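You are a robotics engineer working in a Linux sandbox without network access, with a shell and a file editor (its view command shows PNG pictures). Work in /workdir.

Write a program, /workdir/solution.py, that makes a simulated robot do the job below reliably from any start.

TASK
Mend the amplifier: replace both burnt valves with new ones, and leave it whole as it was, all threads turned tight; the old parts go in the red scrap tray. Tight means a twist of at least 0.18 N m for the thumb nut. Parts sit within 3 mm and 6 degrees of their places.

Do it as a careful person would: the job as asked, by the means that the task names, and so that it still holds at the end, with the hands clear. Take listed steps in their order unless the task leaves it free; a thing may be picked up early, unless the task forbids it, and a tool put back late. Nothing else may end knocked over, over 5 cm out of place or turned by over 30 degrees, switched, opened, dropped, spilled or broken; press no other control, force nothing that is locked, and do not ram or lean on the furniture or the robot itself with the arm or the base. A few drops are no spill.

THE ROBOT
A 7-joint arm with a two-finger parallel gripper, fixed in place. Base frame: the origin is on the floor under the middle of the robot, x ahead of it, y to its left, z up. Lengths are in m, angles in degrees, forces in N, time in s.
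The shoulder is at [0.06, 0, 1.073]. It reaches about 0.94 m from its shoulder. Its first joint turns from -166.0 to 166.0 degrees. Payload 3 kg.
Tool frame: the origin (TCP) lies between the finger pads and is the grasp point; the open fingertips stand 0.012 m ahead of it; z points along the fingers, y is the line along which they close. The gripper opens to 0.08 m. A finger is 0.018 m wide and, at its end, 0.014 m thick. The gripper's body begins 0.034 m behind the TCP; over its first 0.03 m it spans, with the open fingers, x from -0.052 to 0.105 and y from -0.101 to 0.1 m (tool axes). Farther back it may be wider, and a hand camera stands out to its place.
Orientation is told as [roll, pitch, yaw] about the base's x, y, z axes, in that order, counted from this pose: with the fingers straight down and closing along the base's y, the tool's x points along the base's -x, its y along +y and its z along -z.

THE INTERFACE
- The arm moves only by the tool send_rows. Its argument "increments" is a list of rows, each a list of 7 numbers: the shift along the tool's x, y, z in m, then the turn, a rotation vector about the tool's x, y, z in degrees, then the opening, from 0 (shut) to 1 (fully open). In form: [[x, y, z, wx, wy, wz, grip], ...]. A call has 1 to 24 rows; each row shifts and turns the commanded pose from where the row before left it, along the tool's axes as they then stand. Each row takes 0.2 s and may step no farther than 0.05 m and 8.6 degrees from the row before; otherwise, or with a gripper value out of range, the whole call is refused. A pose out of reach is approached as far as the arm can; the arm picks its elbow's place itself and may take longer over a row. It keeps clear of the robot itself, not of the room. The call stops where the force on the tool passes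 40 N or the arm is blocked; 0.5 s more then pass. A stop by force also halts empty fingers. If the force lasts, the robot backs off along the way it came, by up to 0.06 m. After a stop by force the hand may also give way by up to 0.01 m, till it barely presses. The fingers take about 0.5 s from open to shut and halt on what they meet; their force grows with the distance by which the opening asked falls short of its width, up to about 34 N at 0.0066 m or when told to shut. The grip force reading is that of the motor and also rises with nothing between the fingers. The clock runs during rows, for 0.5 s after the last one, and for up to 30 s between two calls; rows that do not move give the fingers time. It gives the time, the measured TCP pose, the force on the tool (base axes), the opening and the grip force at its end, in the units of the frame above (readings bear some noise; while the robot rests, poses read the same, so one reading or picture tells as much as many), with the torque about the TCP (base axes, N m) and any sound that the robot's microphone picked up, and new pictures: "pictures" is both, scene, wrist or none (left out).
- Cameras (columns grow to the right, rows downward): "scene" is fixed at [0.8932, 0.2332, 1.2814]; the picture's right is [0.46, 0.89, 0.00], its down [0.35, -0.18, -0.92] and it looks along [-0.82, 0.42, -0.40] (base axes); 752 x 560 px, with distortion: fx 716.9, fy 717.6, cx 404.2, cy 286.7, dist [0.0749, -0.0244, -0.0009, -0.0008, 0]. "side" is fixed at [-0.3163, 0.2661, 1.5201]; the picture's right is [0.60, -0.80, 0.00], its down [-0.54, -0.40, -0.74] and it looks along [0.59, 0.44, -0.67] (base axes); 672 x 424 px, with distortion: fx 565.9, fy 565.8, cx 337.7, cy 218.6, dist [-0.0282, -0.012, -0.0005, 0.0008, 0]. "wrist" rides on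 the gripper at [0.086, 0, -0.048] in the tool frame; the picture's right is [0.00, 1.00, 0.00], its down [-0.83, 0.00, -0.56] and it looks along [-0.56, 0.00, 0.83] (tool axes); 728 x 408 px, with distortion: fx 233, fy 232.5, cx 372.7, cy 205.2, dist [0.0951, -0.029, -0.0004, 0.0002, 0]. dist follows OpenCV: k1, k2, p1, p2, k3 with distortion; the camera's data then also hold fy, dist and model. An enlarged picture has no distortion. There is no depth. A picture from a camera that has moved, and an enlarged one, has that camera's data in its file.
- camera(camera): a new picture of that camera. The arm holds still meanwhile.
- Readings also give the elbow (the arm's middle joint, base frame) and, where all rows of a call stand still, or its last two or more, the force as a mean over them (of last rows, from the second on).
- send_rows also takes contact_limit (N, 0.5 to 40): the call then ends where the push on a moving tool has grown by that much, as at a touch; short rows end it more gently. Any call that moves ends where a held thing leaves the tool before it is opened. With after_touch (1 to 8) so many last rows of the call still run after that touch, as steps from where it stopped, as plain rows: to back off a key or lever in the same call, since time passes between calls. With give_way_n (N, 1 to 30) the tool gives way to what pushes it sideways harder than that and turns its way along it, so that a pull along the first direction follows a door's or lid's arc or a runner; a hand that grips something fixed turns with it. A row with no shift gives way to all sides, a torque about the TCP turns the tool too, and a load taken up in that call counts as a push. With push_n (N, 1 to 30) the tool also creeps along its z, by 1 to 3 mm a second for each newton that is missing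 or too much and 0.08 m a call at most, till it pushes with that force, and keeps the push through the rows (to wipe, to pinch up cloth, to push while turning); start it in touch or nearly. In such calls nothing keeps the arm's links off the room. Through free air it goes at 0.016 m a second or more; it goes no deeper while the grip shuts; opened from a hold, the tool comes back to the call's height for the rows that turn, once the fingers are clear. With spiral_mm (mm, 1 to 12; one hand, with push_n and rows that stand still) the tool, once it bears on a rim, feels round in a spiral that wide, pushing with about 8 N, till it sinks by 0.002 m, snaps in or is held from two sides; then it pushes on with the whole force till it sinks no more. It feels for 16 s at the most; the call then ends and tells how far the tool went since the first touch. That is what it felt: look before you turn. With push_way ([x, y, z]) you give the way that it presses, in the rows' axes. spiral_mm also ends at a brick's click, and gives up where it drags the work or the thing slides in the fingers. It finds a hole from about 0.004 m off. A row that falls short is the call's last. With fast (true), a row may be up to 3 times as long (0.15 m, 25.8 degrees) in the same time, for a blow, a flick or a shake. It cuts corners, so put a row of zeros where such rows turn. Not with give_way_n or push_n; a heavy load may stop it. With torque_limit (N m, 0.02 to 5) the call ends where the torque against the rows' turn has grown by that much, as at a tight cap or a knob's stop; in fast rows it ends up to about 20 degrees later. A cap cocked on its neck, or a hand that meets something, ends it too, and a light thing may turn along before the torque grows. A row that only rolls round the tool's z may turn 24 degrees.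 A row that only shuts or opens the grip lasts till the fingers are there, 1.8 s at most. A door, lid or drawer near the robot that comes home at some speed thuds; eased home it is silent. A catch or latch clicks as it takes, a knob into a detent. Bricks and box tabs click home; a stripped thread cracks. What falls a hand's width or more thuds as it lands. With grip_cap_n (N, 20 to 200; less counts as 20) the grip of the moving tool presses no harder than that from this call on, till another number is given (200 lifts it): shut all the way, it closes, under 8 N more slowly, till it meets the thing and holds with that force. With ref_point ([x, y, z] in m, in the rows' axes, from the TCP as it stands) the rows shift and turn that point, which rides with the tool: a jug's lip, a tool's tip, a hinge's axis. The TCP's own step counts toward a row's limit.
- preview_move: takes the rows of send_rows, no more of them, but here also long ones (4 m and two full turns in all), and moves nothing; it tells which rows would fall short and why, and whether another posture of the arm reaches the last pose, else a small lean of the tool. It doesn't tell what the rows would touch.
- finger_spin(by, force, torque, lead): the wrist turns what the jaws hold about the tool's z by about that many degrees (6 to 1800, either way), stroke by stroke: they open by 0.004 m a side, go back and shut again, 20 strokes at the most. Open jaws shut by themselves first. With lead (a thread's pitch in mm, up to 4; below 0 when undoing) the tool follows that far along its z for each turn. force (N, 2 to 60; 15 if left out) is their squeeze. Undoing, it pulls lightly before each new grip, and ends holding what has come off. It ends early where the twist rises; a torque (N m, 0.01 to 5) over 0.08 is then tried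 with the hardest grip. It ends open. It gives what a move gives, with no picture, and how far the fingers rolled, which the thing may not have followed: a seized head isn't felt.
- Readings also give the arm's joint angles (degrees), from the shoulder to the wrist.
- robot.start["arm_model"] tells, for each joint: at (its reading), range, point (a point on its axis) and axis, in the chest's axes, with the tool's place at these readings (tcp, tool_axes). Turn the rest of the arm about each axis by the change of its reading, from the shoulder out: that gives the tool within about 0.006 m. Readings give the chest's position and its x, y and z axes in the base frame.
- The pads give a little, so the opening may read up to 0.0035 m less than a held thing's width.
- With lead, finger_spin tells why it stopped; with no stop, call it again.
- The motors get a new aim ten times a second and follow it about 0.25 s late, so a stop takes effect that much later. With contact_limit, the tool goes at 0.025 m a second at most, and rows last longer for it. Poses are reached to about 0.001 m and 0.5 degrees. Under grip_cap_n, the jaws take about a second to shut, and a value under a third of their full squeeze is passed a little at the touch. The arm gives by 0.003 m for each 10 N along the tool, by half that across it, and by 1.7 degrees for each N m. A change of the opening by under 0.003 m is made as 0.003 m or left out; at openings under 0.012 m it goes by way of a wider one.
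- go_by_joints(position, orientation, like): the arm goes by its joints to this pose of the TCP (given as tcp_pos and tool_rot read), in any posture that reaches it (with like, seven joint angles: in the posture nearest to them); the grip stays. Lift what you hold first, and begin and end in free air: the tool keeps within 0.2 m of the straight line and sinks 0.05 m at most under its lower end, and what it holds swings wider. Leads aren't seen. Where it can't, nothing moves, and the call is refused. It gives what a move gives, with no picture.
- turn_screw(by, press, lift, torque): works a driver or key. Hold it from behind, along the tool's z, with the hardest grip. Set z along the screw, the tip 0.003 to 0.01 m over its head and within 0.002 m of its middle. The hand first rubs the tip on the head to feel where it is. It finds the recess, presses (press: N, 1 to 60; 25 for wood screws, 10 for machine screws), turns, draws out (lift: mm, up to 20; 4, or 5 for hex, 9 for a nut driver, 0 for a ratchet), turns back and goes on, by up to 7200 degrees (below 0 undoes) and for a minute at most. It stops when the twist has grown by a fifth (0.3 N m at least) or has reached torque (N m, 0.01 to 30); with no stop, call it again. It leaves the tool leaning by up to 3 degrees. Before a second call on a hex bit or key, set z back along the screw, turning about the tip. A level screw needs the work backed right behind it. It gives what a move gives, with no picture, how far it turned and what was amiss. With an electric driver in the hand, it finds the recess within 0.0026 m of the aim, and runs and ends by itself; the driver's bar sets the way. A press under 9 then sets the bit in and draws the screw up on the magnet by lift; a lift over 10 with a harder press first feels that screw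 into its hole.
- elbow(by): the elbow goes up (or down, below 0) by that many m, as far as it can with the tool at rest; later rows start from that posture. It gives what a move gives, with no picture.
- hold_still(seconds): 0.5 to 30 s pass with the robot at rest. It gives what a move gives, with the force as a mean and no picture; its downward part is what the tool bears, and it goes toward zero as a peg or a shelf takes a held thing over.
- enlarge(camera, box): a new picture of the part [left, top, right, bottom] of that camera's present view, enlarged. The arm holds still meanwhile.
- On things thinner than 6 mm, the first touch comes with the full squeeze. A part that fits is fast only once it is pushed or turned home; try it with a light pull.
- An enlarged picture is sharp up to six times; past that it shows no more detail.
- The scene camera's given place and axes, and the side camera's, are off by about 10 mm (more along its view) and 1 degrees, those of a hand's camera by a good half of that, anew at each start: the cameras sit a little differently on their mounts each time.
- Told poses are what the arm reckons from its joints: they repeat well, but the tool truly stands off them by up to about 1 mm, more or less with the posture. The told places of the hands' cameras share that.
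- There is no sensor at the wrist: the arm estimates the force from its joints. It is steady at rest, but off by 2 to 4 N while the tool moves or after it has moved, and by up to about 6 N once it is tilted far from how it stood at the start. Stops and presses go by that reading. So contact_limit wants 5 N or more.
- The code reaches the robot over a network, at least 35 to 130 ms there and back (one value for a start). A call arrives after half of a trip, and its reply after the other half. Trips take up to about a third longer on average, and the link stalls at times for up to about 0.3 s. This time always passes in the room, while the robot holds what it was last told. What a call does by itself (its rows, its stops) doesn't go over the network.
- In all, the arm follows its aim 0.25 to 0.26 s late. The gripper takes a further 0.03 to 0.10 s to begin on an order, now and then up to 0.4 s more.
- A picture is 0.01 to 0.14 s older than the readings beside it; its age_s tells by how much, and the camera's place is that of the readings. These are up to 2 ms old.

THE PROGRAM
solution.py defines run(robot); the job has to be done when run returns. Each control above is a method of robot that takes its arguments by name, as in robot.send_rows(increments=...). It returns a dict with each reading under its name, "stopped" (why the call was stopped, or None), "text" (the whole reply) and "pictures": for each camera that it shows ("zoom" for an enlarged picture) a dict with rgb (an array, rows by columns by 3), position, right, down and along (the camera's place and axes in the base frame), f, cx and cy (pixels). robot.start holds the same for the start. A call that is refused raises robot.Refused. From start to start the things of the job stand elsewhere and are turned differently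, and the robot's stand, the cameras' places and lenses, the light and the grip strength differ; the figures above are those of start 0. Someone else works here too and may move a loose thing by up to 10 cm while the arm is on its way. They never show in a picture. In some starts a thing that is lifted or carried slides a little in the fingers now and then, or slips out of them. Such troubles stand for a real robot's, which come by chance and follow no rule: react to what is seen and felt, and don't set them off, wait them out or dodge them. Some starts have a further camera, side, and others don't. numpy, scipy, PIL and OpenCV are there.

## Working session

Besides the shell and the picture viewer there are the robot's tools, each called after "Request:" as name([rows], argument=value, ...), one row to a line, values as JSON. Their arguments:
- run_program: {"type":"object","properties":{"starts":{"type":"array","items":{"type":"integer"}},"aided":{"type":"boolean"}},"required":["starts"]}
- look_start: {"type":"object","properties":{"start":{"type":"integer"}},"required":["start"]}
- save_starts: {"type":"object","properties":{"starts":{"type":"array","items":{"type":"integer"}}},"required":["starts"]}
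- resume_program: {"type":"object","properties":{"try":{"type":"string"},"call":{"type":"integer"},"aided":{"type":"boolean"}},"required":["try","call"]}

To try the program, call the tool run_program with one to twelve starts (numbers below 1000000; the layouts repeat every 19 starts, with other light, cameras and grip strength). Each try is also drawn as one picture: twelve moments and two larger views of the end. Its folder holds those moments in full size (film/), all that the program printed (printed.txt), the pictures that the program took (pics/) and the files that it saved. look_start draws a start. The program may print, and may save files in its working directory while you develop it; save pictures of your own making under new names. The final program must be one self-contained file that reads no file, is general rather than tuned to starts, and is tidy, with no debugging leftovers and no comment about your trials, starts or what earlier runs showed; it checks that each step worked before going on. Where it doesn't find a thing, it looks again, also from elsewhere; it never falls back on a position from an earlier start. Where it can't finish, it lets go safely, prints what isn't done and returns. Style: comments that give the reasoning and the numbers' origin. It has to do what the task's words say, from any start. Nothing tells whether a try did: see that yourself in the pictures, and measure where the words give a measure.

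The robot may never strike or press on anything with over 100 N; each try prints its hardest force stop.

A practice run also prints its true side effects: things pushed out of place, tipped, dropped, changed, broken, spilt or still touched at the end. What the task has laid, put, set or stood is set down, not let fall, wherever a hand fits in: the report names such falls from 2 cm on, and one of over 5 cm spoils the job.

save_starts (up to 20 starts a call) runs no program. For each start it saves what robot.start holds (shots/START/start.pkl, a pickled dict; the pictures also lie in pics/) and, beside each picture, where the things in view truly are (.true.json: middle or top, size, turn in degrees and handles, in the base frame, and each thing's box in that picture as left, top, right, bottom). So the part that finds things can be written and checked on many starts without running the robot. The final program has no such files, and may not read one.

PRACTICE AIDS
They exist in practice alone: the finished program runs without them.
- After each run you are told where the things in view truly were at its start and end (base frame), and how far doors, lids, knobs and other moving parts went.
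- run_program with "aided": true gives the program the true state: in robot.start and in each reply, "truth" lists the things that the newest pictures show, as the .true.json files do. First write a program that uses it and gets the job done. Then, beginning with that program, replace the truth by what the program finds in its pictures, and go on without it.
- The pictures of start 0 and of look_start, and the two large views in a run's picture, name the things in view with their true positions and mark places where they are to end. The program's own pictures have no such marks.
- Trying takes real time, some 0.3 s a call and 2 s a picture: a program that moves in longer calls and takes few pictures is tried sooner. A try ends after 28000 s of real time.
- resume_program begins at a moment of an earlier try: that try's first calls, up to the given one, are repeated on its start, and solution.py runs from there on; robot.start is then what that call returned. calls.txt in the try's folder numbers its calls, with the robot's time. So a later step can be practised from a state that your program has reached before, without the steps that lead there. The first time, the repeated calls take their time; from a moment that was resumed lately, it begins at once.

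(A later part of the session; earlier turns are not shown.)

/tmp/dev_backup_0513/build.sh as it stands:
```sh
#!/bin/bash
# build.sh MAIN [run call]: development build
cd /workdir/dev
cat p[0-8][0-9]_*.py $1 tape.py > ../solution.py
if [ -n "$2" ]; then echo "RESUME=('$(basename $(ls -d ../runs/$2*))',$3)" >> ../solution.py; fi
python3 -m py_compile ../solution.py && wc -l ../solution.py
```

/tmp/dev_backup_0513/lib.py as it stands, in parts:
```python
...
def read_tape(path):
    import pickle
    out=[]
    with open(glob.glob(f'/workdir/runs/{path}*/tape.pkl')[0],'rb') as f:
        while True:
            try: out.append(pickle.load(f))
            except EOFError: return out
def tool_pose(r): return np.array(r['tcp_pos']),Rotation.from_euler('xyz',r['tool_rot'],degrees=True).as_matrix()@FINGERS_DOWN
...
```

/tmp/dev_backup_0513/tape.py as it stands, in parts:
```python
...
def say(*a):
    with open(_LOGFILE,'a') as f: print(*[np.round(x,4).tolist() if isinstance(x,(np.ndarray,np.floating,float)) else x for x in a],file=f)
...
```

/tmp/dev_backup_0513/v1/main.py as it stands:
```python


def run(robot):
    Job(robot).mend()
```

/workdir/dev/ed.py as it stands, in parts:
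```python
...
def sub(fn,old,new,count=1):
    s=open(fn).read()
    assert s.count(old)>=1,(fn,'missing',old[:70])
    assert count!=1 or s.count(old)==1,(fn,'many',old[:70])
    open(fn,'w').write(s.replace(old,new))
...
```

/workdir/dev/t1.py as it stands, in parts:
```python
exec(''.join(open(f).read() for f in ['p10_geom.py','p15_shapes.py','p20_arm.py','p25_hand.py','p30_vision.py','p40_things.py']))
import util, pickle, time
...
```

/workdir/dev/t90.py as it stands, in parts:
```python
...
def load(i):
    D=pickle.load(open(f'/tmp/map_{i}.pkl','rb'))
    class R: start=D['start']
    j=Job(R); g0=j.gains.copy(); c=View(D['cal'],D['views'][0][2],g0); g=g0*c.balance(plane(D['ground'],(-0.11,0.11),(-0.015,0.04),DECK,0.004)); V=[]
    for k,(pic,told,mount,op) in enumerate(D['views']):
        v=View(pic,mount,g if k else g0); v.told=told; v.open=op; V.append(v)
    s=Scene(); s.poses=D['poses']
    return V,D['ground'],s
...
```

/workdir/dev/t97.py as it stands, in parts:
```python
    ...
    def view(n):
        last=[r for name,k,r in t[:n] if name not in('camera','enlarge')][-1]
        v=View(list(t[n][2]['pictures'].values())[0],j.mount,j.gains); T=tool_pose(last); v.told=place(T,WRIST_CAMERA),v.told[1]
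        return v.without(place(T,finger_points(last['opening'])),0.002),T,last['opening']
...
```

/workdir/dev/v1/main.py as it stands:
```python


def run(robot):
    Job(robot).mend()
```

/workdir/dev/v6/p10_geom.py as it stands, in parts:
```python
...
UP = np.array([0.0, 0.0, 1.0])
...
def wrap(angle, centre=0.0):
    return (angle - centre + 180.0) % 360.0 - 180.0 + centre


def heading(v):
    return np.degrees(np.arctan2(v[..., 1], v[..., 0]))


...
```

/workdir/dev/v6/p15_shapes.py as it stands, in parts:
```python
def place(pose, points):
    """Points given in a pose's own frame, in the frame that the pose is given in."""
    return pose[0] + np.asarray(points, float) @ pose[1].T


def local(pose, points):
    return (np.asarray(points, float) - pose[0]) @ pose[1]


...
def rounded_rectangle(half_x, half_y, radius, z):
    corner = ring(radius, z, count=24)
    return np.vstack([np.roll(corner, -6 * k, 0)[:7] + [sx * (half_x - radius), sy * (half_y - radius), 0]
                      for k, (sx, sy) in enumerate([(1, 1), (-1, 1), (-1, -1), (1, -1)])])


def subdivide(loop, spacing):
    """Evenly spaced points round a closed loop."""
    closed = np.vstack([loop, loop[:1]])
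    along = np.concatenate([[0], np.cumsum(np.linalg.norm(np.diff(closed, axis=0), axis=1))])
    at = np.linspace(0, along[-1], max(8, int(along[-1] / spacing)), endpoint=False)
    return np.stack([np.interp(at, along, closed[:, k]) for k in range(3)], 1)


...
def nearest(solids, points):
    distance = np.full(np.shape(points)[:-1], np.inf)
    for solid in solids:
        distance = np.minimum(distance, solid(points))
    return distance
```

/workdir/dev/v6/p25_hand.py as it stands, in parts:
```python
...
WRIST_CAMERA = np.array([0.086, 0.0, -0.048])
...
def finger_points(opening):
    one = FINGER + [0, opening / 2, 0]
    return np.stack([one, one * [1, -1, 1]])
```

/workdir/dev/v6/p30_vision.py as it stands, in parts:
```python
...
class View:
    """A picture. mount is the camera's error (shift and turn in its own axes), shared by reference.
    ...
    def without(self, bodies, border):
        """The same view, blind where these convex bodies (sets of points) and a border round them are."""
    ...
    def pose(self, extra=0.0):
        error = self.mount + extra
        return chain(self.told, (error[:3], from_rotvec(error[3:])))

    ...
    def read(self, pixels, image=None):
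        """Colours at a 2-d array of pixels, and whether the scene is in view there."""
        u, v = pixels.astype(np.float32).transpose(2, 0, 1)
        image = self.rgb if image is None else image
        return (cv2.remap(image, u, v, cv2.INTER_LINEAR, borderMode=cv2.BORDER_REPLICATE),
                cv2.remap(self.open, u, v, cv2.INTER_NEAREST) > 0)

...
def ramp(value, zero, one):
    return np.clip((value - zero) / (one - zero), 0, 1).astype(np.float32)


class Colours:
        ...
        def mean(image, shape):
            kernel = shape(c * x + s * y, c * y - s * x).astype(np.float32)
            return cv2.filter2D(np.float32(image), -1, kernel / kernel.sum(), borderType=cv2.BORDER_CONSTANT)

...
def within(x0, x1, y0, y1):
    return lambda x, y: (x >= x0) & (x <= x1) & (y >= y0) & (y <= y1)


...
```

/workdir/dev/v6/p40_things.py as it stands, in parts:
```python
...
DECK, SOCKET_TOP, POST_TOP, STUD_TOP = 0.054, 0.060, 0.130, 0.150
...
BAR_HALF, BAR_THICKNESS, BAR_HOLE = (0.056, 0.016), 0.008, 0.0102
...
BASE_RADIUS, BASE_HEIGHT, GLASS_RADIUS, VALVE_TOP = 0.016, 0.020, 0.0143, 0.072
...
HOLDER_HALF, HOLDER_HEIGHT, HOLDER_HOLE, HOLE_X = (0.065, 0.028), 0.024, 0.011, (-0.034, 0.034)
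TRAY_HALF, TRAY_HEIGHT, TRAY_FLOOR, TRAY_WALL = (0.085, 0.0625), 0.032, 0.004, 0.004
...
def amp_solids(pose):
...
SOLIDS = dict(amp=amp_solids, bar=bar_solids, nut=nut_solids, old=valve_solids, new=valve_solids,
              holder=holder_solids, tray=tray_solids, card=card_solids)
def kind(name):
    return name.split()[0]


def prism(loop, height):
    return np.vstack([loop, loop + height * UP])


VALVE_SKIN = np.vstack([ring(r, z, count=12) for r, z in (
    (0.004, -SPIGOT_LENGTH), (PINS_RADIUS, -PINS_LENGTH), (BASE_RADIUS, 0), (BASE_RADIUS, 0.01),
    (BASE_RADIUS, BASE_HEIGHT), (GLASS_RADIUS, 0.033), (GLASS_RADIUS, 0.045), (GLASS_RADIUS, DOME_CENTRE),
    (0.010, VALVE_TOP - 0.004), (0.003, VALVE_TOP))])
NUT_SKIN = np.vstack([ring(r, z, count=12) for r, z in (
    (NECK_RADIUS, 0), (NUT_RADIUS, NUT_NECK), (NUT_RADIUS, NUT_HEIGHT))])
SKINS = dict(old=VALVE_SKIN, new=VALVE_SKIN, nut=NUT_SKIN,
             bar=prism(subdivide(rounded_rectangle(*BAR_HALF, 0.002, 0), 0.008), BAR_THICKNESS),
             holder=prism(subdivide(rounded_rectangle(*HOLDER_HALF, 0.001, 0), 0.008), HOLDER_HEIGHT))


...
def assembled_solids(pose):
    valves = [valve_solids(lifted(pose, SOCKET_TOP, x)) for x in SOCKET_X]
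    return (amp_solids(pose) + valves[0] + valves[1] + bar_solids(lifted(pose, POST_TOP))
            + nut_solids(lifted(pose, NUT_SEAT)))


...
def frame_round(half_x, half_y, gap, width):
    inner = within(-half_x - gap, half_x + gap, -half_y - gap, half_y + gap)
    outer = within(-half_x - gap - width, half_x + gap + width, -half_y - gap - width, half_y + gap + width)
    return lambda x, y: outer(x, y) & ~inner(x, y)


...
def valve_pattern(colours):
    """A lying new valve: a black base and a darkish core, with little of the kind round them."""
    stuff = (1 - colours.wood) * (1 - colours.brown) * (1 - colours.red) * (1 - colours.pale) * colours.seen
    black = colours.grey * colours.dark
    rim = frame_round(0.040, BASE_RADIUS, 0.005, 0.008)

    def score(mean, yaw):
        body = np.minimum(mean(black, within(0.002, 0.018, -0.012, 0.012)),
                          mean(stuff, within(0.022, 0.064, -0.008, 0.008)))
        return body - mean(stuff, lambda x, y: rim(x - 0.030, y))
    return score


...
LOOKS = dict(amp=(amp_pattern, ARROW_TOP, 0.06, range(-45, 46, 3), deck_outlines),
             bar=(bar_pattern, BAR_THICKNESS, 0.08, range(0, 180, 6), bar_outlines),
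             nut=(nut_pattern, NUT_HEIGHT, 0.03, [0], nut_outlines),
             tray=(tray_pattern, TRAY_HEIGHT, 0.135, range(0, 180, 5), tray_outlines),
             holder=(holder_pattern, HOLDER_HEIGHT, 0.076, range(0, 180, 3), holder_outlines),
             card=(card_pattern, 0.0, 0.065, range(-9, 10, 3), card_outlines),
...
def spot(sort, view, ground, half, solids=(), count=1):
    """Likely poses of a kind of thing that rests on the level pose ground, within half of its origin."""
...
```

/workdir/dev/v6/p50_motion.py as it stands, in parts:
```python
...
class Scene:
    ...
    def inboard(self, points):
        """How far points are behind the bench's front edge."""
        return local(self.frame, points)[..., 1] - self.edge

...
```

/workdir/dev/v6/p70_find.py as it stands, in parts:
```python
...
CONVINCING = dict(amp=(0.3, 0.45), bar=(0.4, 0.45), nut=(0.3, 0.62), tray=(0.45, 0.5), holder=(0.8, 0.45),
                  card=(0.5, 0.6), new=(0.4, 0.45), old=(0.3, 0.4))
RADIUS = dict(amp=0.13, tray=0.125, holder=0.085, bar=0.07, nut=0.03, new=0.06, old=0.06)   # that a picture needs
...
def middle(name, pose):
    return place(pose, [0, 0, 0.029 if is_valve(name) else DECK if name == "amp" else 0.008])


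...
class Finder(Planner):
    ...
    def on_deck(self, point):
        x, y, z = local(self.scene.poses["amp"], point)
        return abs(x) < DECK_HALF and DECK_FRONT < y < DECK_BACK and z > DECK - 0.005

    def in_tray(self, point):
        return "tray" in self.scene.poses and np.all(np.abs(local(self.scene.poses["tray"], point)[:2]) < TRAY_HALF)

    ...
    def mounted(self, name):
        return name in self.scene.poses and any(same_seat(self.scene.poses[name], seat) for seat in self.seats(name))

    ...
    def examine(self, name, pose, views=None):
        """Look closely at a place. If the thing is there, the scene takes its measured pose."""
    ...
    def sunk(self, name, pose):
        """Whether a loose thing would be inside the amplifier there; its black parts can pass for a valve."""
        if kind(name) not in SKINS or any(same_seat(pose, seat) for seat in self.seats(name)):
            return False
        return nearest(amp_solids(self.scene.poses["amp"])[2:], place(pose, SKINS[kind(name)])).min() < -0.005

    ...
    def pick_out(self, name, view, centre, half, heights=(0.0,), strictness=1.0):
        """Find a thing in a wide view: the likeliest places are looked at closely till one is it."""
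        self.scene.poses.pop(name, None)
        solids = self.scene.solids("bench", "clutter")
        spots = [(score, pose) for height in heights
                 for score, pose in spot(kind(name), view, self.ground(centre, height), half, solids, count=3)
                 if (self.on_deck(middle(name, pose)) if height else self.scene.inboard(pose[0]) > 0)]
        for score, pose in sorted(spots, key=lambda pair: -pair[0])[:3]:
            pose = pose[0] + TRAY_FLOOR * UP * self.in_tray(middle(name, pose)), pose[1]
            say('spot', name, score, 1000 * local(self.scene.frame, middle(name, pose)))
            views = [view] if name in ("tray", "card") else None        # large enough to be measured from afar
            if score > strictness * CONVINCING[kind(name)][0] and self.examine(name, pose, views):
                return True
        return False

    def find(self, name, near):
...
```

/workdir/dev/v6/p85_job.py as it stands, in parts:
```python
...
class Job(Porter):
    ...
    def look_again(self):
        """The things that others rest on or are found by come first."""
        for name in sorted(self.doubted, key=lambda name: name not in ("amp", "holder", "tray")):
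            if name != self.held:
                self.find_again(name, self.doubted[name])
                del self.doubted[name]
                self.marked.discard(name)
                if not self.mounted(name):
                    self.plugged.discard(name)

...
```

```bash
cd /workdir/dev; export OMP_NUM_THREADS=1; python3 t110.py >/dev/null 2>&1; cat > t111.py <<'EOF'
from lib import *
import lib
D=pickle.load(open('/tmp/wide.pkl','rb'))
def variant(k):
    def pattern(colours):
        stuff = (1 - colours.wood) * (1 - colours.brown) * (1 - colours.red) * (1 - colours.pale) * colours.seen
        black = colours.grey * colours.dark
        rim = frame_round(0.040, BASE_RADIUS, 0.005, 0.008)
        def score(mean, yaw):
            body = np.minimum(mean(black, within(0.002, 0.018, -0.012, 0.012)), mean(stuff, within(0.022, 0.064, -0.008, 0.008)))
            if k=='0': return body - mean(stuff, lambda x, y: rim(x - 0.030, y))
            glass = lambda x,y: rim(x - 0.030, y)&(x>0.03)
            foot = lambda x,y: rim(x - 0.030, y)&(x<=0.03)
            if k=='1': return body - 0.7*mean(stuff, glass)-0.3*mean(stuff,foot)
            if k=='2': return body - 0.85*mean(stuff, glass)-0.15*mean(stuff,foot)
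            blacker = black*ramp(colours.light-colours.wood_light,-0.7,-1.1)
            if k=='3': return body - 0.7*mean(stuff, glass)-0.3*mean(stuff,foot) + 0.3*(mean(blacker, within(0.002, 0.018, -0.014, 0.014))-1)
        return score
    return pattern
for k in sys.argv[1:]:
  LOOKS['new']=(variant(k),)+LOOKS['new'][1:]
  true=[];false=[]
  for d in D:
    v=View(d['pic'],d['mount'],d['gains']); v.told=place(d['tool'],WRIST_CAMERA),v.told[1]
    v=v.without(place(d['tool'],finger_points(d['opening'])),0.002)
    amp=d['amp']; solids=assembled_solids(amp)+sum([SOLIDS[n](p) for n,p in d['things'].items()],[])
    ground=place(amp,[0.29,0.03,0]),amp[1]
    S=spot('new',v,ground,0.13,solids,count=5)
    for p,yaw in d['valves']:
        if p[0]<0.15: continue
        good=[s for s,pose in S if np.linalg.norm((local(amp,middle('new',pose))-p)[:2])<0.012 and abs(wrap(heading(pose[1][:,2])-heading(amp[1][:,0])-yaw))<20]
        true.append((round(float(max(good+[0])),2),d['run'][-3:]))
    bad=[s for s,pose in S if all(np.linalg.norm((local(amp,middle('new',pose))-p)[:2])>0.05 for p,_ in d['valves'])]
    false.append((round(float(max(bad+[0])),2),d['run'][-3:]))
    if d['run'][-3:] in('505','220','201'): print(k,d['run'],[(round(float(s),2),np.int32(1000*local(amp,middle('new',pose)))[:2].tolist(),int(wrap(heading(pose[1][:,2])-heading(amp[1][:,0])))) for s,pose in S], [(np.int32(1000*p[:2]).tolist(),int(y)) for p,y in d['valves']])
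  print(k,'true',sorted(true)[:9],np.median([t for t,_ in true])); print(k,'false',sorted(false)[-7:])
EOF
time ./mk t111.py 0 1 2 3
```

```text
0 035_start201 [(0.95, [372, 123], -104), (0.48, [371, 115], -136), (0.47, [372, 119], -64), (0.37, [380, 142], 64), (0.36, [390, 31], 160)] [([370, 115], -105), ([388, 29], 145)]
0 036_start220 [(0.96, [372, 121], -104), (0.47, [372, 119], -64), (0.42, [371, 113], -136), (0.4, [379, 142], 80), (0.31, [380, 139], 32)] [([370, 114], -104), ([388, 28], 145)]
0 037_start220 [(0.96, [374, 121], -104), (0.54, [370, 118], -72), (0.39, [378, 141], 72), (0.38, [372, 124], -152), (0.29, [380, 137], 24)] [([370, 114], -104), ([389, 28], 145)]
0 047_start505 [(0.96, [372, 123], -103), (0.51, [370, 114], -72), (0.48, [371, 115], -136), (0.41, [378, 141], 72), (0.33, [370, 46], 96)] [([371, 114], -105), ([388, 28], 147)]
0 true [(0.0, '220'), (0.0, '220'), (0.0, '505'), (0.36, '201'), (0.45, '311'), (0.46, '204'), (0.48, '308'), (0.51, '307'), (0.54, '435')] 0.775
0 false [(0.0, '456'), (0.0, '500'), (0.0, '501'), (0.0, '502'), (0.0, '503'), (0.0, '504'), (0.0, '505')]
2 035_start201 [(0.95, [372, 121], -96), (0.58, [390, 31], 160), (0.55, [374, 115], -128), (0.43, [380, 142], 56), (0.37, [380, 144], 96)] [([370, 115], -105), ([388, 29], 145)]
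2 036_start220 [(0.96, [372, 121], -104), (0.48, [368, 116], -72), (0.47, [390, 31], 160), (0.45, [378, 142], 64), (0.45, [371, 113], -136)] [([370, 114], -104), ([388, 28], 145)]
2 037_start220 [(0.96, [372, 121], -96), (0.57, [374, 115], -127), (0.46, [390, 31], 160), (0.45, [378, 141], 72), (0.41, [378, 143], 32)] [([370, 114], -104), ([389, 28], 145)]
2 047_start505 [(0.95, [372, 123], -103), (0.53, [370, 114], -72), (0.5, [371, 115], -136), (0.49, [390, 31], 160), (0.47, [378, 141], 72)] [([371, 114], -105), ([388, 28], 147)]
2 true [(0.45, '311'), (0.46, '204'), (0.46, '220'), (0.47, '220'), (0.49, '505'), (0.52, '307'), (0.52, '308'), (0.58, '201'), (0.58, '210')] 0.76
2 false [(0.0, '456'), (0.0, '500'), (0.0, '501'), (0.0, '502'), (0.0, '503'), (0.0, '504'), (0.0, '505')]
1 035_start201 [(0.95, [372, 121], -96), (0.54, [371, 117], -136), (0.49, [390, 31], 160), (0.4, [380, 142], 56), (0.33, [380, 144], 96)] [([370, 115], -105), ([388, 29], 145)]
1 036_start220 [(0.96, [372, 121], -104), (0.46, [368, 116], -72), (0.44, [371, 113], -136), (0.43, [378, 142], 64), (0.37, [390, 31], 160)] [([370, 114], -104), ([388, 28], 145)]
1 037_start220 [(0.96, [374, 121], -104), (0.55, [370, 116], -72), (0.43, [378, 141], 72), (0.39, [368, 114], -144), (0.37, [390, 31], 160)] [([370, 114], -104), ([389, 28], 145)]
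1 047_start505 [(0.95, [372, 123], -103), (0.52, [370, 114], -72), (0.49, [371, 115], -136), (0.44, [378, 141], 72), (0.4, [390, 31], 160)] [([371, 114], -105), ([388, 28], 147)]
1 true [(0.37, '220'), (0.37, '220'), (0.4, '505'), (0.45, '311'), (0.46, '204'), (0.49, '201'), (0.5, '308'), (0.51, '307'), (0.57, '435')] 0.755
1 false [(0.0, '456'), (0.0, '500'), (0.0, '501'), (0.0, '502'), (0.0, '503'), (0.0, '504'), (0.0, '505')]
3 035_start201 [(0.89, [372, 123], -104), (0.31, [372, 122], -144), (0.29, [390, 31], 160), (0.29, [372, 119], -64), (0.14, [380, 142], 64)] [([370, 115], -105), ([388, 29], 145)]
3 036_start220 [(0.91, [372, 121], -104), (0.3, [372, 119], -64), (0.23, [370, 116], -144), (0.17, [378, 142], 64), (0.14, [390, 31], 160)] [([370, 114], -104), ([388, 28], 145)]
3 037_start220 [(0.91, [372, 121], -104), (0.3, [372, 119], -64), (0.28, [372, 120], -144), (0.16, [378, 142], 64), (0.14, [390, 31], 160)] [([370, 114], -104), ([389, 28], 145)]
3 047_start505 [(0.91, [372, 121], -103), (0.29, [368, 118], -72), (0.25, [372, 120], -144), (0.17, [378, 142], 64), (0.16, [390, 29], 160)] [([371, 114], -105), ([388, 28], 147)]
3 true [(0.14, '220'), (0.14, '220'), (0.16, '505'), (0.24, '204'), (0.24, '311'), (0.29, '201'), (0.3, '307'), (0.31, '308'), (0.38, '435')] 0.61
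3 false [(0.0, '456'), (0.0, '500'), (0.0, '501'), (0.0, '502'), (0.0, '503'), (0.0, '504'), (0.0, '505')]
real	1m27.512s
user	2m35.508s
sys	0m1.492s
```

```bash
cd /workdir/runs; for d in 03[5-9]* 04[0-7]*; do [ -f $d/log.txt ] || continue; grep -v "^#" $d/log.txt | awk -v d=$d '{ if (p) { print d, l, " || ", substr($0,1,40); p=0 } } /^examine new/{ if ($4>0.44 && $4<0.58) {p=1; l=$0} }'; done | cut -c1-170; echo; for d in 03[5-9]* 04[0-7]*; do [ -f $d/log.txt ] || continue; grep -h "^examine new" $d/log.txt | awk -v d=$d '$4>=0.58 && $7+0>60 && $7+0<80 {print d, $0}'; done | cut -c1-120
```

```text
036_start220 examine new 1 0.4811 [70.9614, 102.1619, 69.6854] 88.9822  ||  spot new 1 0.5507 [388.5385, 35.0458, 16
037_start220 examine new 1 0.4875 [88.5163, 85.4692, 69.7231] -0.8642  ||  spot new 1 0.5068 [42.7489, 76.0814, 70.
039_start304 examine new 1 0.538 [125.7452, 103.0677, 69.6682] 91.8489  ||  spot new 1 0.1163 [219.1391, -123.8549, 
039_start304 examine new 1 0.5401 [-98.3261, 85.226, 69.5471] -177.1898  ||  spot new 1 0.4192 [43.0121, 103.0177, 70
043_start310 examine new 0 0.5535 [242.8426, 52.3477, 53.0901] 179.9647  ||  mark 0.8259 1.1008 78 120 [242.6194, 52.
043_start310 examine new 1 0.5762 [241.439, 52.1759, 53.0325] 179.9998  ||  mark 0.8104 1.099 78 120 [241.3562, 52.4
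043_start310 examine new 1 0.4404 [239.5681, 58.8183, 52.9053] -179.9514  ||  examine new 1 0.4443 [239.4248, 58.7068,
043_start310 examine new 1 0.4443 [239.4248, 58.7068, 52.8895] 179.7135  ||  spot new 1 0.3462 [138.5053, 91.3032, 70
043_start310 examine new 1 0.5131 [124.9257, 101.602, 69.6797] 91.2798  ||  spot new 1 0.5506 [149.0358, 86.5594, 70
045_start310 examine new 1 0.5631 [240.2971, 52.2469, 53.0577] 179.9732  ||  mark 0.7753 1.0916 76 120 [239.8218, 51.
047_start501 examine new 1 0.5654 [344.4765, 42.3448, 15.5913] -98.5242  ||  PLAN nut 0.0348 [0.0, 0.0, 14.8] [0.0, 0
047_start505 examine new 1 0.4698 [17.6946, -3.3531, 69.6407] -171.2771  ||  PLAN nut 0.0002 [0.0, 0.0, 14.8] [0.0, 0
047_start505 examine new 1 0.5067 [85.4278, 68.4891, 69.6949] -172.0368  ||  spot new 1 0.5104 [80.1874, 60.8515, 70.
047_start505 examine new 1 0.5469 [102.5383, 70.6489, 73.5032] 2.8203  ||  spot new 1 0.4455 [44.7489, 78.0814, 70.
047_start505 examine new 1 0.545 [51.6788, 84.488, 73.5137] -179.9646  ||  spot new 1 0.439 [64.9843, 80.1386, 70.0
047_start505 examine new 0 0.5312 [92.4134, 70.4661, 73.5354] 177.0801  ||  spot new 0 0.283 [145.0358, 82.5594, 70.

036_start220 examine new 1 0.6737 [51.3161, 86.0864, 73.507] 177.8545
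037_start220 examine new 1 0.7215 [52.1456, 87.5362, 73.5079] 178.1303
037_start220 examine new 1 0.7432 [65.8868, 71.4706, 69.6676] 178.7971
047_start505 examine new 1 0.7219 [72.0428, 100.6238, 69.6735] 88.3635
047_start505 examine new 1 0.6997 [-63.1797, 75.5172, 73.5076] -15.5835
047_start505 examine new 1 0.6471 [-68.4883, 64.7586, 69.7234] -33.0757
047_start505 examine new 0 0.6074 [-107.9253, 48.9695, 69.6968] -96.7994
047_start505 examine new 0 0.8294 [-97.8726, 48.342, 69.7052] -89.2132
047_start505 examine new 0 0.7459 [-73.4479, 41.222, 69.497] -150.2626
```

```bash
cd /workdir/dev; export OMP_NUM_THREADS=1; cat > t112.py <<'EOF'
from lib import *
exec(open('t111.py').read().split('def variant')[1].split('for k in sys.argv')[0].join(['def variant','']))
D={d['run']:d for d in pickle.load(open('/tmp/wide.pkl','rb'))}
d=D['047_start505']; tape=read_tape('047_start505'); amp=d['amp']
for k in sys.argv[1:]:
  LOOKS['new']=(variant(k),)+LOOKS['new'][1:]
  for n,c in ((298,(-0.04,0.0)),(341,(0,-0.12)),(349,(0,0.08)),(197,(0,0.08)),(68,(0,-0.12))):
    pic=list(tape[n][2]['pictures'].values())[0]
    last=[t[2] for t in tape[:n] if t[0] not in('camera','enlarge') and 'tcp_pos' in t[2]][-1]; tool=tool_pose(last)
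    v=View(pic,d['mount'],d['gains']); v.told=place(tool,WRIST_CAMERA),v.told[1]
    v=v.without(place(tool,finger_points(last['opening'])),0.002)
    solids=amp_solids(amp) if n>100 else assembled_solids(amp)
    S=spot('new',v,(place(amp,[*c,DECK]),amp[1]),0.15,solids,count=4)
    print(k,n,[(round(float(s),2),np.int32(1000*local(amp,middle('new',pose)))[:2].tolist(),int(wrap(heading(pose[1][:,2])-heading(amp[1][:,0])))) for s,pose in S])
EOF
./mk t112.py 0 2;  W=640 C=3 ./pv 047_start505 298 349 355 305 318 347
```

```text
0 298 [(0.6, [-71, 47], 160), (0.6, [-103, 40], -72), (0.52, [-95, 39], -96), (0.49, [-54, 54], 80)]
0 341 [(0.65, [-63, 44], 104), (0.34, [-47, 23], -8), (0.32, [-79, -4], -55), (0.3, [6, -68], -8)]
0 349 [(0.62, [-71, 34], -152), (0.59, [-75, 45], -127), (0.54, [-55, 56], 96), (0.53, [79, 60], -16)]
0 197 [(0.53, [79, 60], -16), (0.5, [113, 191], -87), (0.44, [44, 78], -160), (0.44, [64, 80], 104)]
0 68 [(0.48, [7, -14], -176), (0.36, [44, -16], -8), (0.32, [28, -51], 96), (0.26, [-47, -3], 128)]
2 298 [(0.65, [-104, 39], -80), (0.63, [-93, 39], -96), (0.61, [-71, 28], -144), (0.57, [-47, 56], 64)]
2 341 [(0.79, [-63, 44], 104), (0.45, [-47, 23], -8), (0.38, [-63, 45], 144), (0.32, [-79, -4], -55)]
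2 349 [(0.74, [-71, 34], -152), (0.7, [-78, 43], -136), (0.65, [79, 60], -16), (0.6, [-55, 56], 96)]
2 197 [(0.64, [79, 60], -16), (0.49, [72, 69], -40), (0.48, [62, 86], 104), (0.47, [45, 77], -168)]
2 68 [(0.52, [7, -14], -176), (0.34, [-47, -1], 128), (0.34, [44, -16], -8), (0.31, [-26, -32], -80)]
```

View /workdir/pics/a.png

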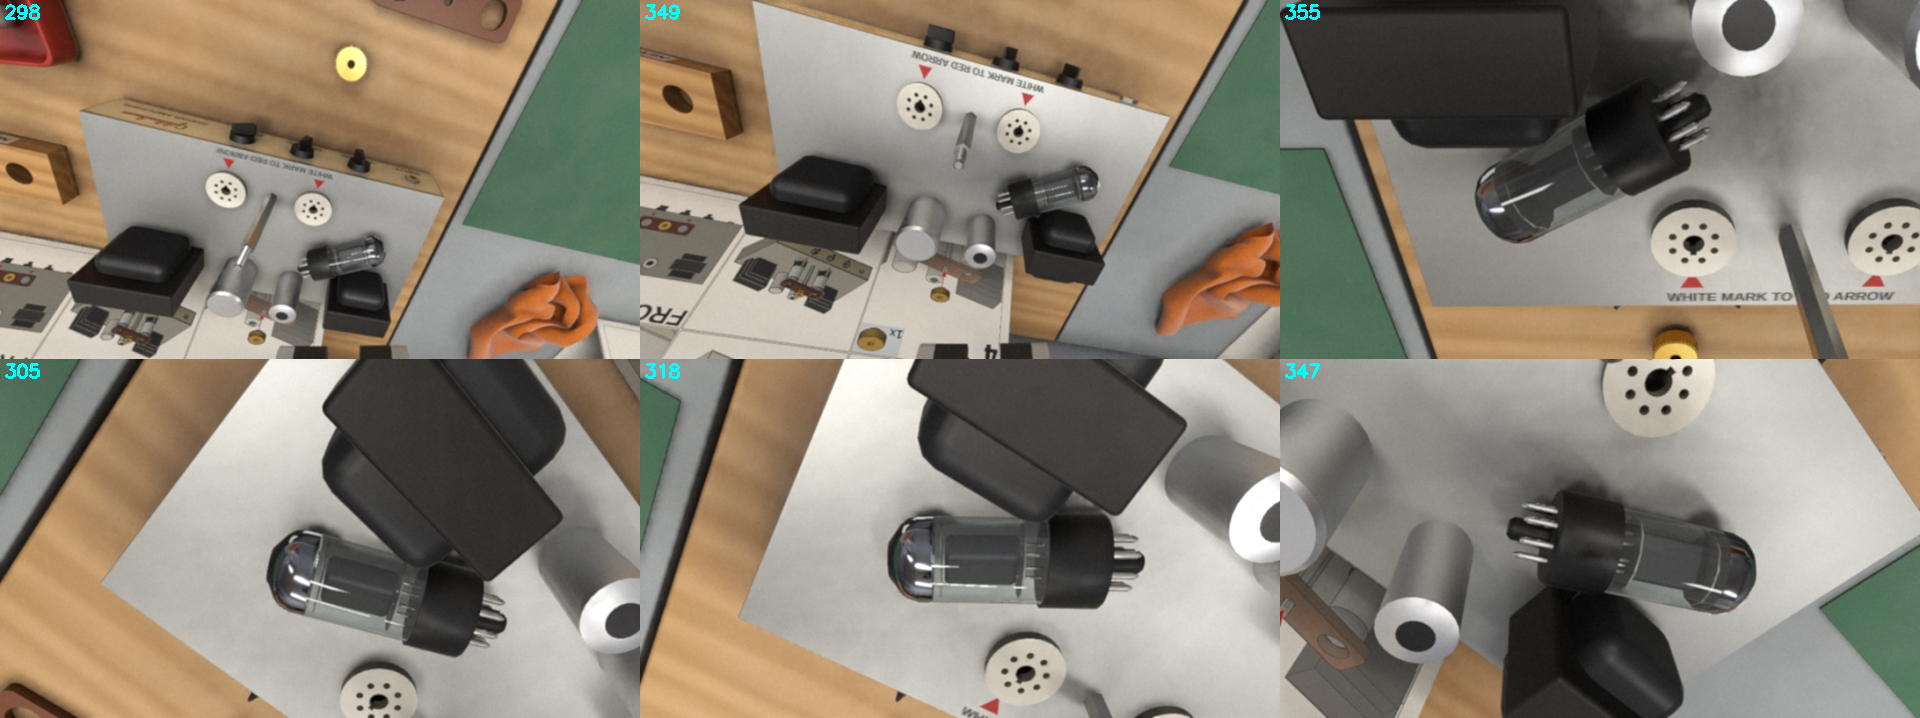

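```bash
cd /workdir/dev; export OMP_NUM_THREADS=1; python3 - <<'EOF'
s=open('t112.py').read()
s=s.replace("for k in sys.argv[1:]:\n  LOOKS['new']=(variant(k),)","sees0=View.sees\nfor k in sys.argv[1:]:\n  View.sees=lambda self,p,s,margin=float(k):sees0(self,p,s,margin)\n  LOOKS['new']=(variant('2'),)").replace("count=4","count=6")
s=s.replace("heading(amp[1][:,0])))) for","heading(amp[1][:,0]))),'d%d'%(1000*nearest(amp_solids(amp)[2:],place(pose,VALVE_SKIN)).min())) for")
open('t113.py','w').write(s)
EOF
./mk t113.py -0.0005 0.003 | tr -d " '"
```

```text
-0.0005298[(0.65,[-104,39],-80,d-20),(0.63,[-93,39],-96,d-19),(0.61,[-71,28],-144,d10),(0.57,[-47,56],64,d-12),(0.54,[76,60],-24,d-15),(0.54,[-56,47],-80,d-5)]
-0.0005341[(0.79,[-63,44],104,d-8),(0.45,[-47,23],-8,d0),(0.38,[-63,45],144,d-15),(0.32,[-79,-4],-55,d9),(0.31,[-112,1],-176,d17),(0.29,[4,-66],-8,d34)]
-0.0005349[(0.74,[-71,34],-152,d7),(0.7,[-78,43],-136,d-2),(0.65,[79,60],-16,d-16),(0.6,[-55,56],96,d-4),(0.55,[-53,50],-32,d-14),(0.49,[60,82],104,d-13)]
-0.0005197[(0.64,[79,60],-16,d-16),(0.49,[72,69],-40,d-17),(0.48,[62,86],104,d-15),(0.47,[45,77],-168,d-20),(0.46,[114,222],56,d63),(0.46,[103,188],-120,d30)]
-0.000568[(0.52,[7,-14],-176,d-3),(0.34,[-47,-1],128,d-2),(0.34,[44,-16],-8,d-2),(0.31,[-26,-32],-80,d-2),(0.29,[80,50],128,d-15),(0.26,[-33,-38],-55,d-2)]
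0.003298[(0.62,[-52,54],80,d-5),(0.61,[-71,28],-144,d10),(0.56,[-98,33],-80,d-16),(0.55,[-54,47],-80,d-3),(0.54,[64,66],128,d-13),(0.49,[77,60],-16,d-16)]
0.003341[(0.71,[-63,42],104,d-8),(0.5,[-47,23],-8,d0),(0.39,[-60,46],136,d-16),(0.32,[-79,-4],-55,d9),(0.31,[-112,1],-176,d17),(0.29,[4,-66],-8,d34)]
0.003349[(0.74,[-71,34],-152,d7),(0.62,[-73,43],-127,d0),(0.57,[-52,54],88,d-1),(0.51,[-45,42],-24,d-4),(0.47,[103,192],-120,d34),(0.47,[114,222],56,d63)]
0.003197[(0.46,[103,192],-120,d34),(0.46,[114,222],56,d63),(0.4,[114,222],96,d59),(0.36,[76,58],-24,d-13),(0.34,[-71,65],32,d-13),(0.31,[41,74],176,d-18)]
0.00368[(0.44,[27,-38],-87,d-2),(0.33,[-24,-34],-80,d-2),(0.29,[21,-1],88,d-2),(0.27,[82,50],128,d-16),(0.27,[-49,-3],128,d-2),(0.26,[-33,-38],-55,d-2)]
```

```bash
cd /workdir/dev; cat ed.py; cat > /tmp/e.py <<'EOF'
from ed import *
sub('p40_things.py','''SKINS = dict(old=VALVE_SKIN, new=VALVE_SKIN, nut=NUT_SKIN,
             bar=prism(subdivide(rounded_rectangle(*BAR_HALF, 0.002, 0), 0.008), BAR_THICKNESS),
             holder=prism(subdivide(rounded_rectangle(*HOLDER_HALF, 0.001, 0), 0.008), HOLDER_HEIGHT))
''','''BAR_SKIN = prism(subdivide(rounded_rectangle(*BAR_HALF, 0.002, 0), 0.008), BAR_THICKNESS)
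# The nut would fit inside the holder's outline, so its middle line is marked too.
HOLDER_SKIN = np.vstack([prism(subdivide(rounded_rectangle(*HOLDER_HALF, 0.001, 0), 0.008), HOLDER_HEIGHT),
                         np.linspace([-0.045, 0, 0.007], [0.045, 0, 0.007], 7)])
SKINS = dict(old=VALVE_SKIN, new=VALVE_SKIN, nut=NUT_SKIN, bar=BAR_SKIN, holder=HOLDER_SKIN)
''')
sub('p40_things.py','''    """A lying new valve: a black base and a darkish core, with little of the kind round them."""
''','''    """A lying new valve: a black base and a darkish core, with little of the kind round them.

    What is round the base counts for less, since it may lie on the edge of a dark mat.
    """
''')
sub('p40_things.py','''        return body - mean(stuff, lambda x, y: rim(x - 0.030, y))
''','''        return (body - 0.85 * mean(stuff, lambda x, y: rim(x - 0.030, y) & (x > 0.030))
                - 0.15 * mean(stuff, lambda x, y: rim(x - 0.030, y) & (x <= 0.030)))
''')
sub('p70_find.py','new=(0.4, 0.45)','new=(0.3, 0.5)')
sub('p70_find.py','''        """Find a thing in a wide view: the likeliest places are looked at closely till one is it."""
        self.scene.poses.pop(name, None)
        solids = self.scene.solids("bench", "clutter")
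        spots = [(score, pose) for height in heights
                 for score, pose in spot(kind(name), view, self.ground(centre, height), half, solids, count=3)
                 if (self.on_deck(middle(name, pose)) if height else self.scene.inboard(pose[0]) > 0)]
        for score, pose in sorted(spots, key=lambda pair: -pair[0])[:3]:
            pose = pose[0] + TRAY_FLOOR * UP * self.in_tray(middle(name, pose)), pose[1]
            say('spot', name, score, 1000 * local(self.scene.frame, middle(name, pose)))
            views = [view] if name in ("tray", "card") else None        # large enough to be measured from afar
            if score > strictness * CONVINCING[kind(name)][0] and self.examine(name, pose, views):
                return True
        return False
''','''        """Find a thing in a wide view: on each level, the likeliest places are looked at closely till one is it."""
        self.scene.poses.pop(name, None)
        solids = self.scene.solids("bench", "clutter")
        views = [view] if name in ("tray", "card") else None        # large enough to be measured from afar
        for height in heights:
            spots = [pose for score, pose in spot(kind(name), view, self.ground(centre, height), half, solids, count=6)
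                     if say('spot', name, score, 1000 * local(self.scene.frame, middle(name, pose))) is None  #DEV
                     if score > strictness * CONVINCING[kind(name)][0] and not self.sunk(name, pose)
                     and (self.on_deck(middle(name, pose)) if height else self.scene.inboard(pose[0]) > 0)]
            for p, R in spots[:2 if height else 3]:
                if self.examine(name, (p + TRAY_FLOOR * UP * self.in_tray(middle(name, (p, R))), R), views):
                    return True
        return False
''')
sub('p85_job.py','''        """The things that others rest on or are found by come first."""
        for name in sorted(self.doubted, key=lambda name: name not in ("amp", "holder", "tray")):
            if name != self.held:
''','''        """The things that others rest on come first. Small ones wait while a held thing hides half the view."""
        bases = "amp", "holder", "tray"
        for name in sorted(self.doubted, key=lambda name: name not in bases):
            if name != self.held and (not self.held or name in bases or self.mounted(name)):
''')
EOF
PYTHONPATH=. python3 /tmp/e.py; cat final.py | head -60; grep -n "def say" -A8 tape.py main.py
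```

```text
import re,sys
def sub(fn,old,new,count=1):
    s=open(fn).read()
    assert s.count(old)>=1,(fn,'missing',old[:70])
    assert count!=1 or s.count(old)==1,(fn,'many',old[:70])
    open(fn,'w').write(s.replace(old,new))
def between(fn,a,b,new):
    s=open(fn).read(); i=s.index(a); j=s.index(b,i+1) if b else len(s)
    assert s.count(a)==1,(fn,'many',a)
    open(fn,'w').write(s[:i]+new+s[j:])
"""Builds the final solution.py from the parts, without the practice logging, and lints it."""
import glob,ast,re,collections
src=''.join(open(f).read() for f in sorted(glob.glob('/workdir/dev/p[0-8][0-9]_*.py')))
src='\n'.join(l for l in src.split('\n') if not l.strip().startswith('say(') and '#DEV' not in l)
src=re.sub(r'\n{4,}','\n\n\n',src)
src=re.sub(r'(?<=[^\n])\n\n(# -{20,}\n# )',r'\n\n\n\1',src).rstrip('\n')+'\n'
tree=ast.parse(src); assert 'say(' not in src and '_tb' not in src
words=collections.Counter(re.findall(r'[A-Za-z_]\w*',src))
for n in ast.walk(tree):
    names=[n.name] if isinstance(n,(ast.FunctionDef,ast.ClassDef)) else [n.id] if isinstance(n,ast.Name) and isinstance(n.ctx,ast.Store) else [n.attr] if isinstance(n,ast.Attribute) and isinstance(n.ctx,ast.Store) else [(n.asname or n.name)] if isinstance(n,ast.alias) else []
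    for x in names:
        if words[x]<2 and x!='run': print('unused',x)
for f in ast.walk(tree):
    if isinstance(f,ast.FunctionDef):
        st={n.id for n in ast.walk(f) if isinstance(n,ast.Name) and isinstance(n.ctx,ast.Store)}|{a.arg for a in f.args.args}
        ld={n.id for n in ast.walk(f) if isinstance(n,ast.Name) and isinstance(n.ctx,ast.Load)}
        if st-ld-{'_','self'}: print('unused local',f.name,st-ld-{'_','self'})
for k,l in enumerate(src.split('\n'),1):
    if len(l)>120: print(k,len(l),l.strip()[:200])
open('/tmp/final_solution.py','w').write(src); print(len(src.split('\n')),'lines')
tape.py:6:def say(*a):
tape.py-7-    with open(_LOGFILE,'a') as f: print(*[np.round(x,4).tolist() if isinstance(x,(np.ndarray,np.floating,float)) else x for x in a],file=f)
tape.py-8-def read_tape(path):
tape.py-9-    out=[]
tape.py-10-    with open(path,'rb') as f:
tape.py-11-        while True:
tape.py-12-            try: out.append(_pk.load(f))
tape.py-13-            except EOFError: return out
tape.py-14-class Tape:
```

```bash
cd /workdir/dev; sed -i "s/if say('spot', name, score, 1000 \* local(self.scene.frame, middle(name, pose))) is None  #DEV/if score < 0.2 or say('spot', name, score, 1000 * local(self.scene.frame, middle(name, pose))) is None  #DEV/" p70_find.py; python3 final.py; time ./mk mock.py $(seq 0 18) | sed 's/>nut c0 L0//g; s/>bar c[0-9] L0//g; s/ z44//g' | cut -c1-260
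```

```text
unused local deck_outlines {'eye'}
unused local nut_face_outlines {'eye'}
unused local holder_outlines {'eye'}
unused local card_outlines {'eye'}
unused local score {'yaw'}
unused local score {'yaw'}
unused local score {'yaw'}
2615 lines
0 OK 34s 152calls   >old0 c4 L29 >old1 c4 L29 >new0 c7 L1 end (75,-145) >new0 c3 L21 >new0 c3 L9 >new1 c13 L32 end ! (75,-145) >new1 c3 L21 >new1 c3 L19  
2 OK 37s 149calls   >old0 c3 L39 >old1 c4 L29 MISS1 >new1 c7 L1 end (105,-145) >new1 c4 L21 >new1 c3 L9 >new0 c13 L28 ! (105,-145) >new0 c5 L21 B-12/21 >new0 c5 L0 z49  
4 OK 35s 149calls   >old0 c4 L39 >old1 c5 L29 z50 >new0 c10 L6 (120,-115) >new0 c6 L21 B-10/23 >new0 c3 L19 >new1 c13 L16 end (105,-100) >new1 c6 L21 B-5/23 >new1 c4 L9  
6 OK 62s 154calls   >old0 c4 L39 >old1 c5 L19 >new1 c7 L1 (90,-115) >new1 c6 L21 B-20/60 >new1 c2 L19 >new0 c8 L1 end (105,-145) B19/5 >new0 c6 L21 B-24/60 OVER1 BYJOINTS >new0 c3 L9  
8 OK 39s 154calls   >old0 c3 L39 z50 >old1 c4 L29 >new0 c3 L1 (90,-144) >new0 c3 L21 B10/20 >new0 c3 L9 >new1 c7 L12 (90,-144) >new1 c3 L21 B10/20 >new1 c3 L19  
10 OK 37s 149calls   >old0 c4 L39 >old1 c5 L19 >new1 c3 L1 (74,-130) >new1 c3 L21 B10/66 >new1 c3 L19 >new0 c10 L1 end (74,-130) >new0 c3 L21 B10/66 >new0 c3 L9  
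12 OK 60s 170calls   B39/8 >old0 c4 L29 MISS1 >old1 c4 L19 >new1 c8 L1 end (90,-145) B48/8 >new1 c6 L21 B-23/15 FAST21 >new1 c3 L19 >holder c5 L0 ! (270,5) >new0 c12 L8 end ! (105,-115) >new0 c5 L21 B-20/56 >new0 c3 L19  B8/39  >holder c0 L0 (275,51)
14 OK 29s 149calls   >old0 c4 L39 z50 >old1 c5 L29 z50 >new0 c6 L1 end (75,-144) >new0 c4 L21 B9/30 >new0 c2 L19 >new1 c12 L23 end (75,-144) >new1 c4 L21 B9/30 >new1 c3 L9  
16 OK 37s 147calls   >old0 c4 L29 >old1 c5 L29 B10/54 >new1 c5 L1 (90,-130) >new1 c5 L21 B-20/40 >new1 c2 L19 >new0 c7 L1 end (90,-145) >new0 c5 L21 B-20/40 >new0 c3 L9  
18 OK 41s 150calls   >old0 c3 L39 >old1 c5 L29 z50 >new1 c2 L11 (105,-144) >new1 c5 L21 >new1 c3 L9 >new0 c11 L24 end ! (105,-144) >new0 c5 L21 >new0 c3 L9  
1 OK 81s 159calls   >old0 c4 L29 >old1 c4 L39 B11/83 >new1 c3 L1 (90,-144) >new1 c3 L21 >new1 c3 L9 >new0 c6 L6 (105,-130) >new0 c5 L21 B-10/16 >new0 c3 L19  
3 OK 35s 153calls   B39/9 >old0 c4 L39 >old1 c6 L29 B8/52 >new1 c8 L1 (105,-130) B55/7 >new1 c5 L21 B-23/32 >new1 c3 L19 >new0 c15 L21 end ! (90,-129) B22/6 >new0 c5 L21 B7/32 >new0 c3 L19  B9/39 
5 OK 35s 152calls   >old0 c4 L29 >old1 c4 L19 >new0 c6 L1 (90,-115) >new0 c7 L21 B-4/17 >new0 c2 L19 >new1 c9 L1 end (74,-130) >new1 c6 L21 B-18/17 >new1 c3 L9  FAST21 
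7 OK 16s 111calls   >old0 c4 L39 >old1 c5 L19 >new1 c2 L19 >new0 c8 L11 B6/33 >new0 c3 L19  
9 OK 35s 151calls   >old0 c4 L39 >old1 c4 L19 >new1 c6 L1 (104,-130) >new1 c8 L21 B-21/38 MISS6 FAST20 >new1 c2 L19 >new0 c9 L1 end (74,-130) >new0 c6 L21 B-18/58 >new0 c3 L9  
11 OK 54s 150calls   >old0 c4 L39 >old1 c4 L19 >new1 c3 L12 (75,-130) >new1 c5 L21 B8/26 >new1 c3 L19 >new0 c4 L6 (75,-130) >new0 c5 L21 B8/26 >new0 c3 L9  
13 OK 45s 148calls   >old0 c4 L39 >old1 c5 L19 >new1 c11 L1 end (75,-144) B21/3 >new1 c7 L11 B-6/27 >new1 c3 L9 >new0 c12 L10 end (75,-144) B53/4 >new0 c6 L11 B-6/48 >new0 c3 L19  
15 OK 48s 172calls   >old0 c4 L39 >old1 c5 L19 z50 >new1 c8 L8 end (90,-145) >new1 c5 L21 B0/40 >new1 c2 L9 >holder c7 L14 (345,5) >new0 c6 L12 (90,-130) >new0 c3 L21 >new0 c3 L9   >holder c0 L0 (237,22)
17 OK 35s 152calls   B35/11 >old0 c4 L39 >old1 c5 L19 >new0 c13 L8 end (105,-144) B16/0 >new0 c9 L21 B-22/36 >new0 c3 L9 >new1 c12 L1 end (105,-144) B25/0 >new1 c8 L11 B-13/36 MISS3 >new1 c5 L9  B11/35 
real	6m55.299s
user	13m1.858s
sys	0m12.501s
```

```bash
cd /workdir/dev; grep -n "HOLDER_SKIN\|bases\b" p*.py | head; mkdir -p v7; cp p*.py v7/; ./build.sh main.py; ls -la ../solution.py; python3 -c "print([(s,s%19) for s in (456,505,513,524,506,507)])"
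```

```text
p40_things.py:99:HOLDER_SKIN = np.vstack([prism(subdivide(rounded_rectangle(*HOLDER_HALF, 0.001, 0), 0.008), HOLDER_HEIGHT),
p40_things.py:101:SKINS = dict(old=VALVE_SKIN, new=VALVE_SKIN, nut=NUT_SKIN, bar=BAR_SKIN, holder=HOLDER_SKIN)
p85_job.py:496:        bases = "amp", "holder", "tray"
p85_job.py:497:        for name in sorted(self.doubted, key=lambda name: name not in bases):
p85_job.py:498:            if name != self.held and (not self.held or name in bases or self.mounted(name)):
2687 ../solution.py
-rw-r--r-- 1 agent agent 136962 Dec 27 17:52 ../solution.py
[(456, 0), (505, 11), (513, 0), (524, 11), (506, 12), (507, 13)]
```

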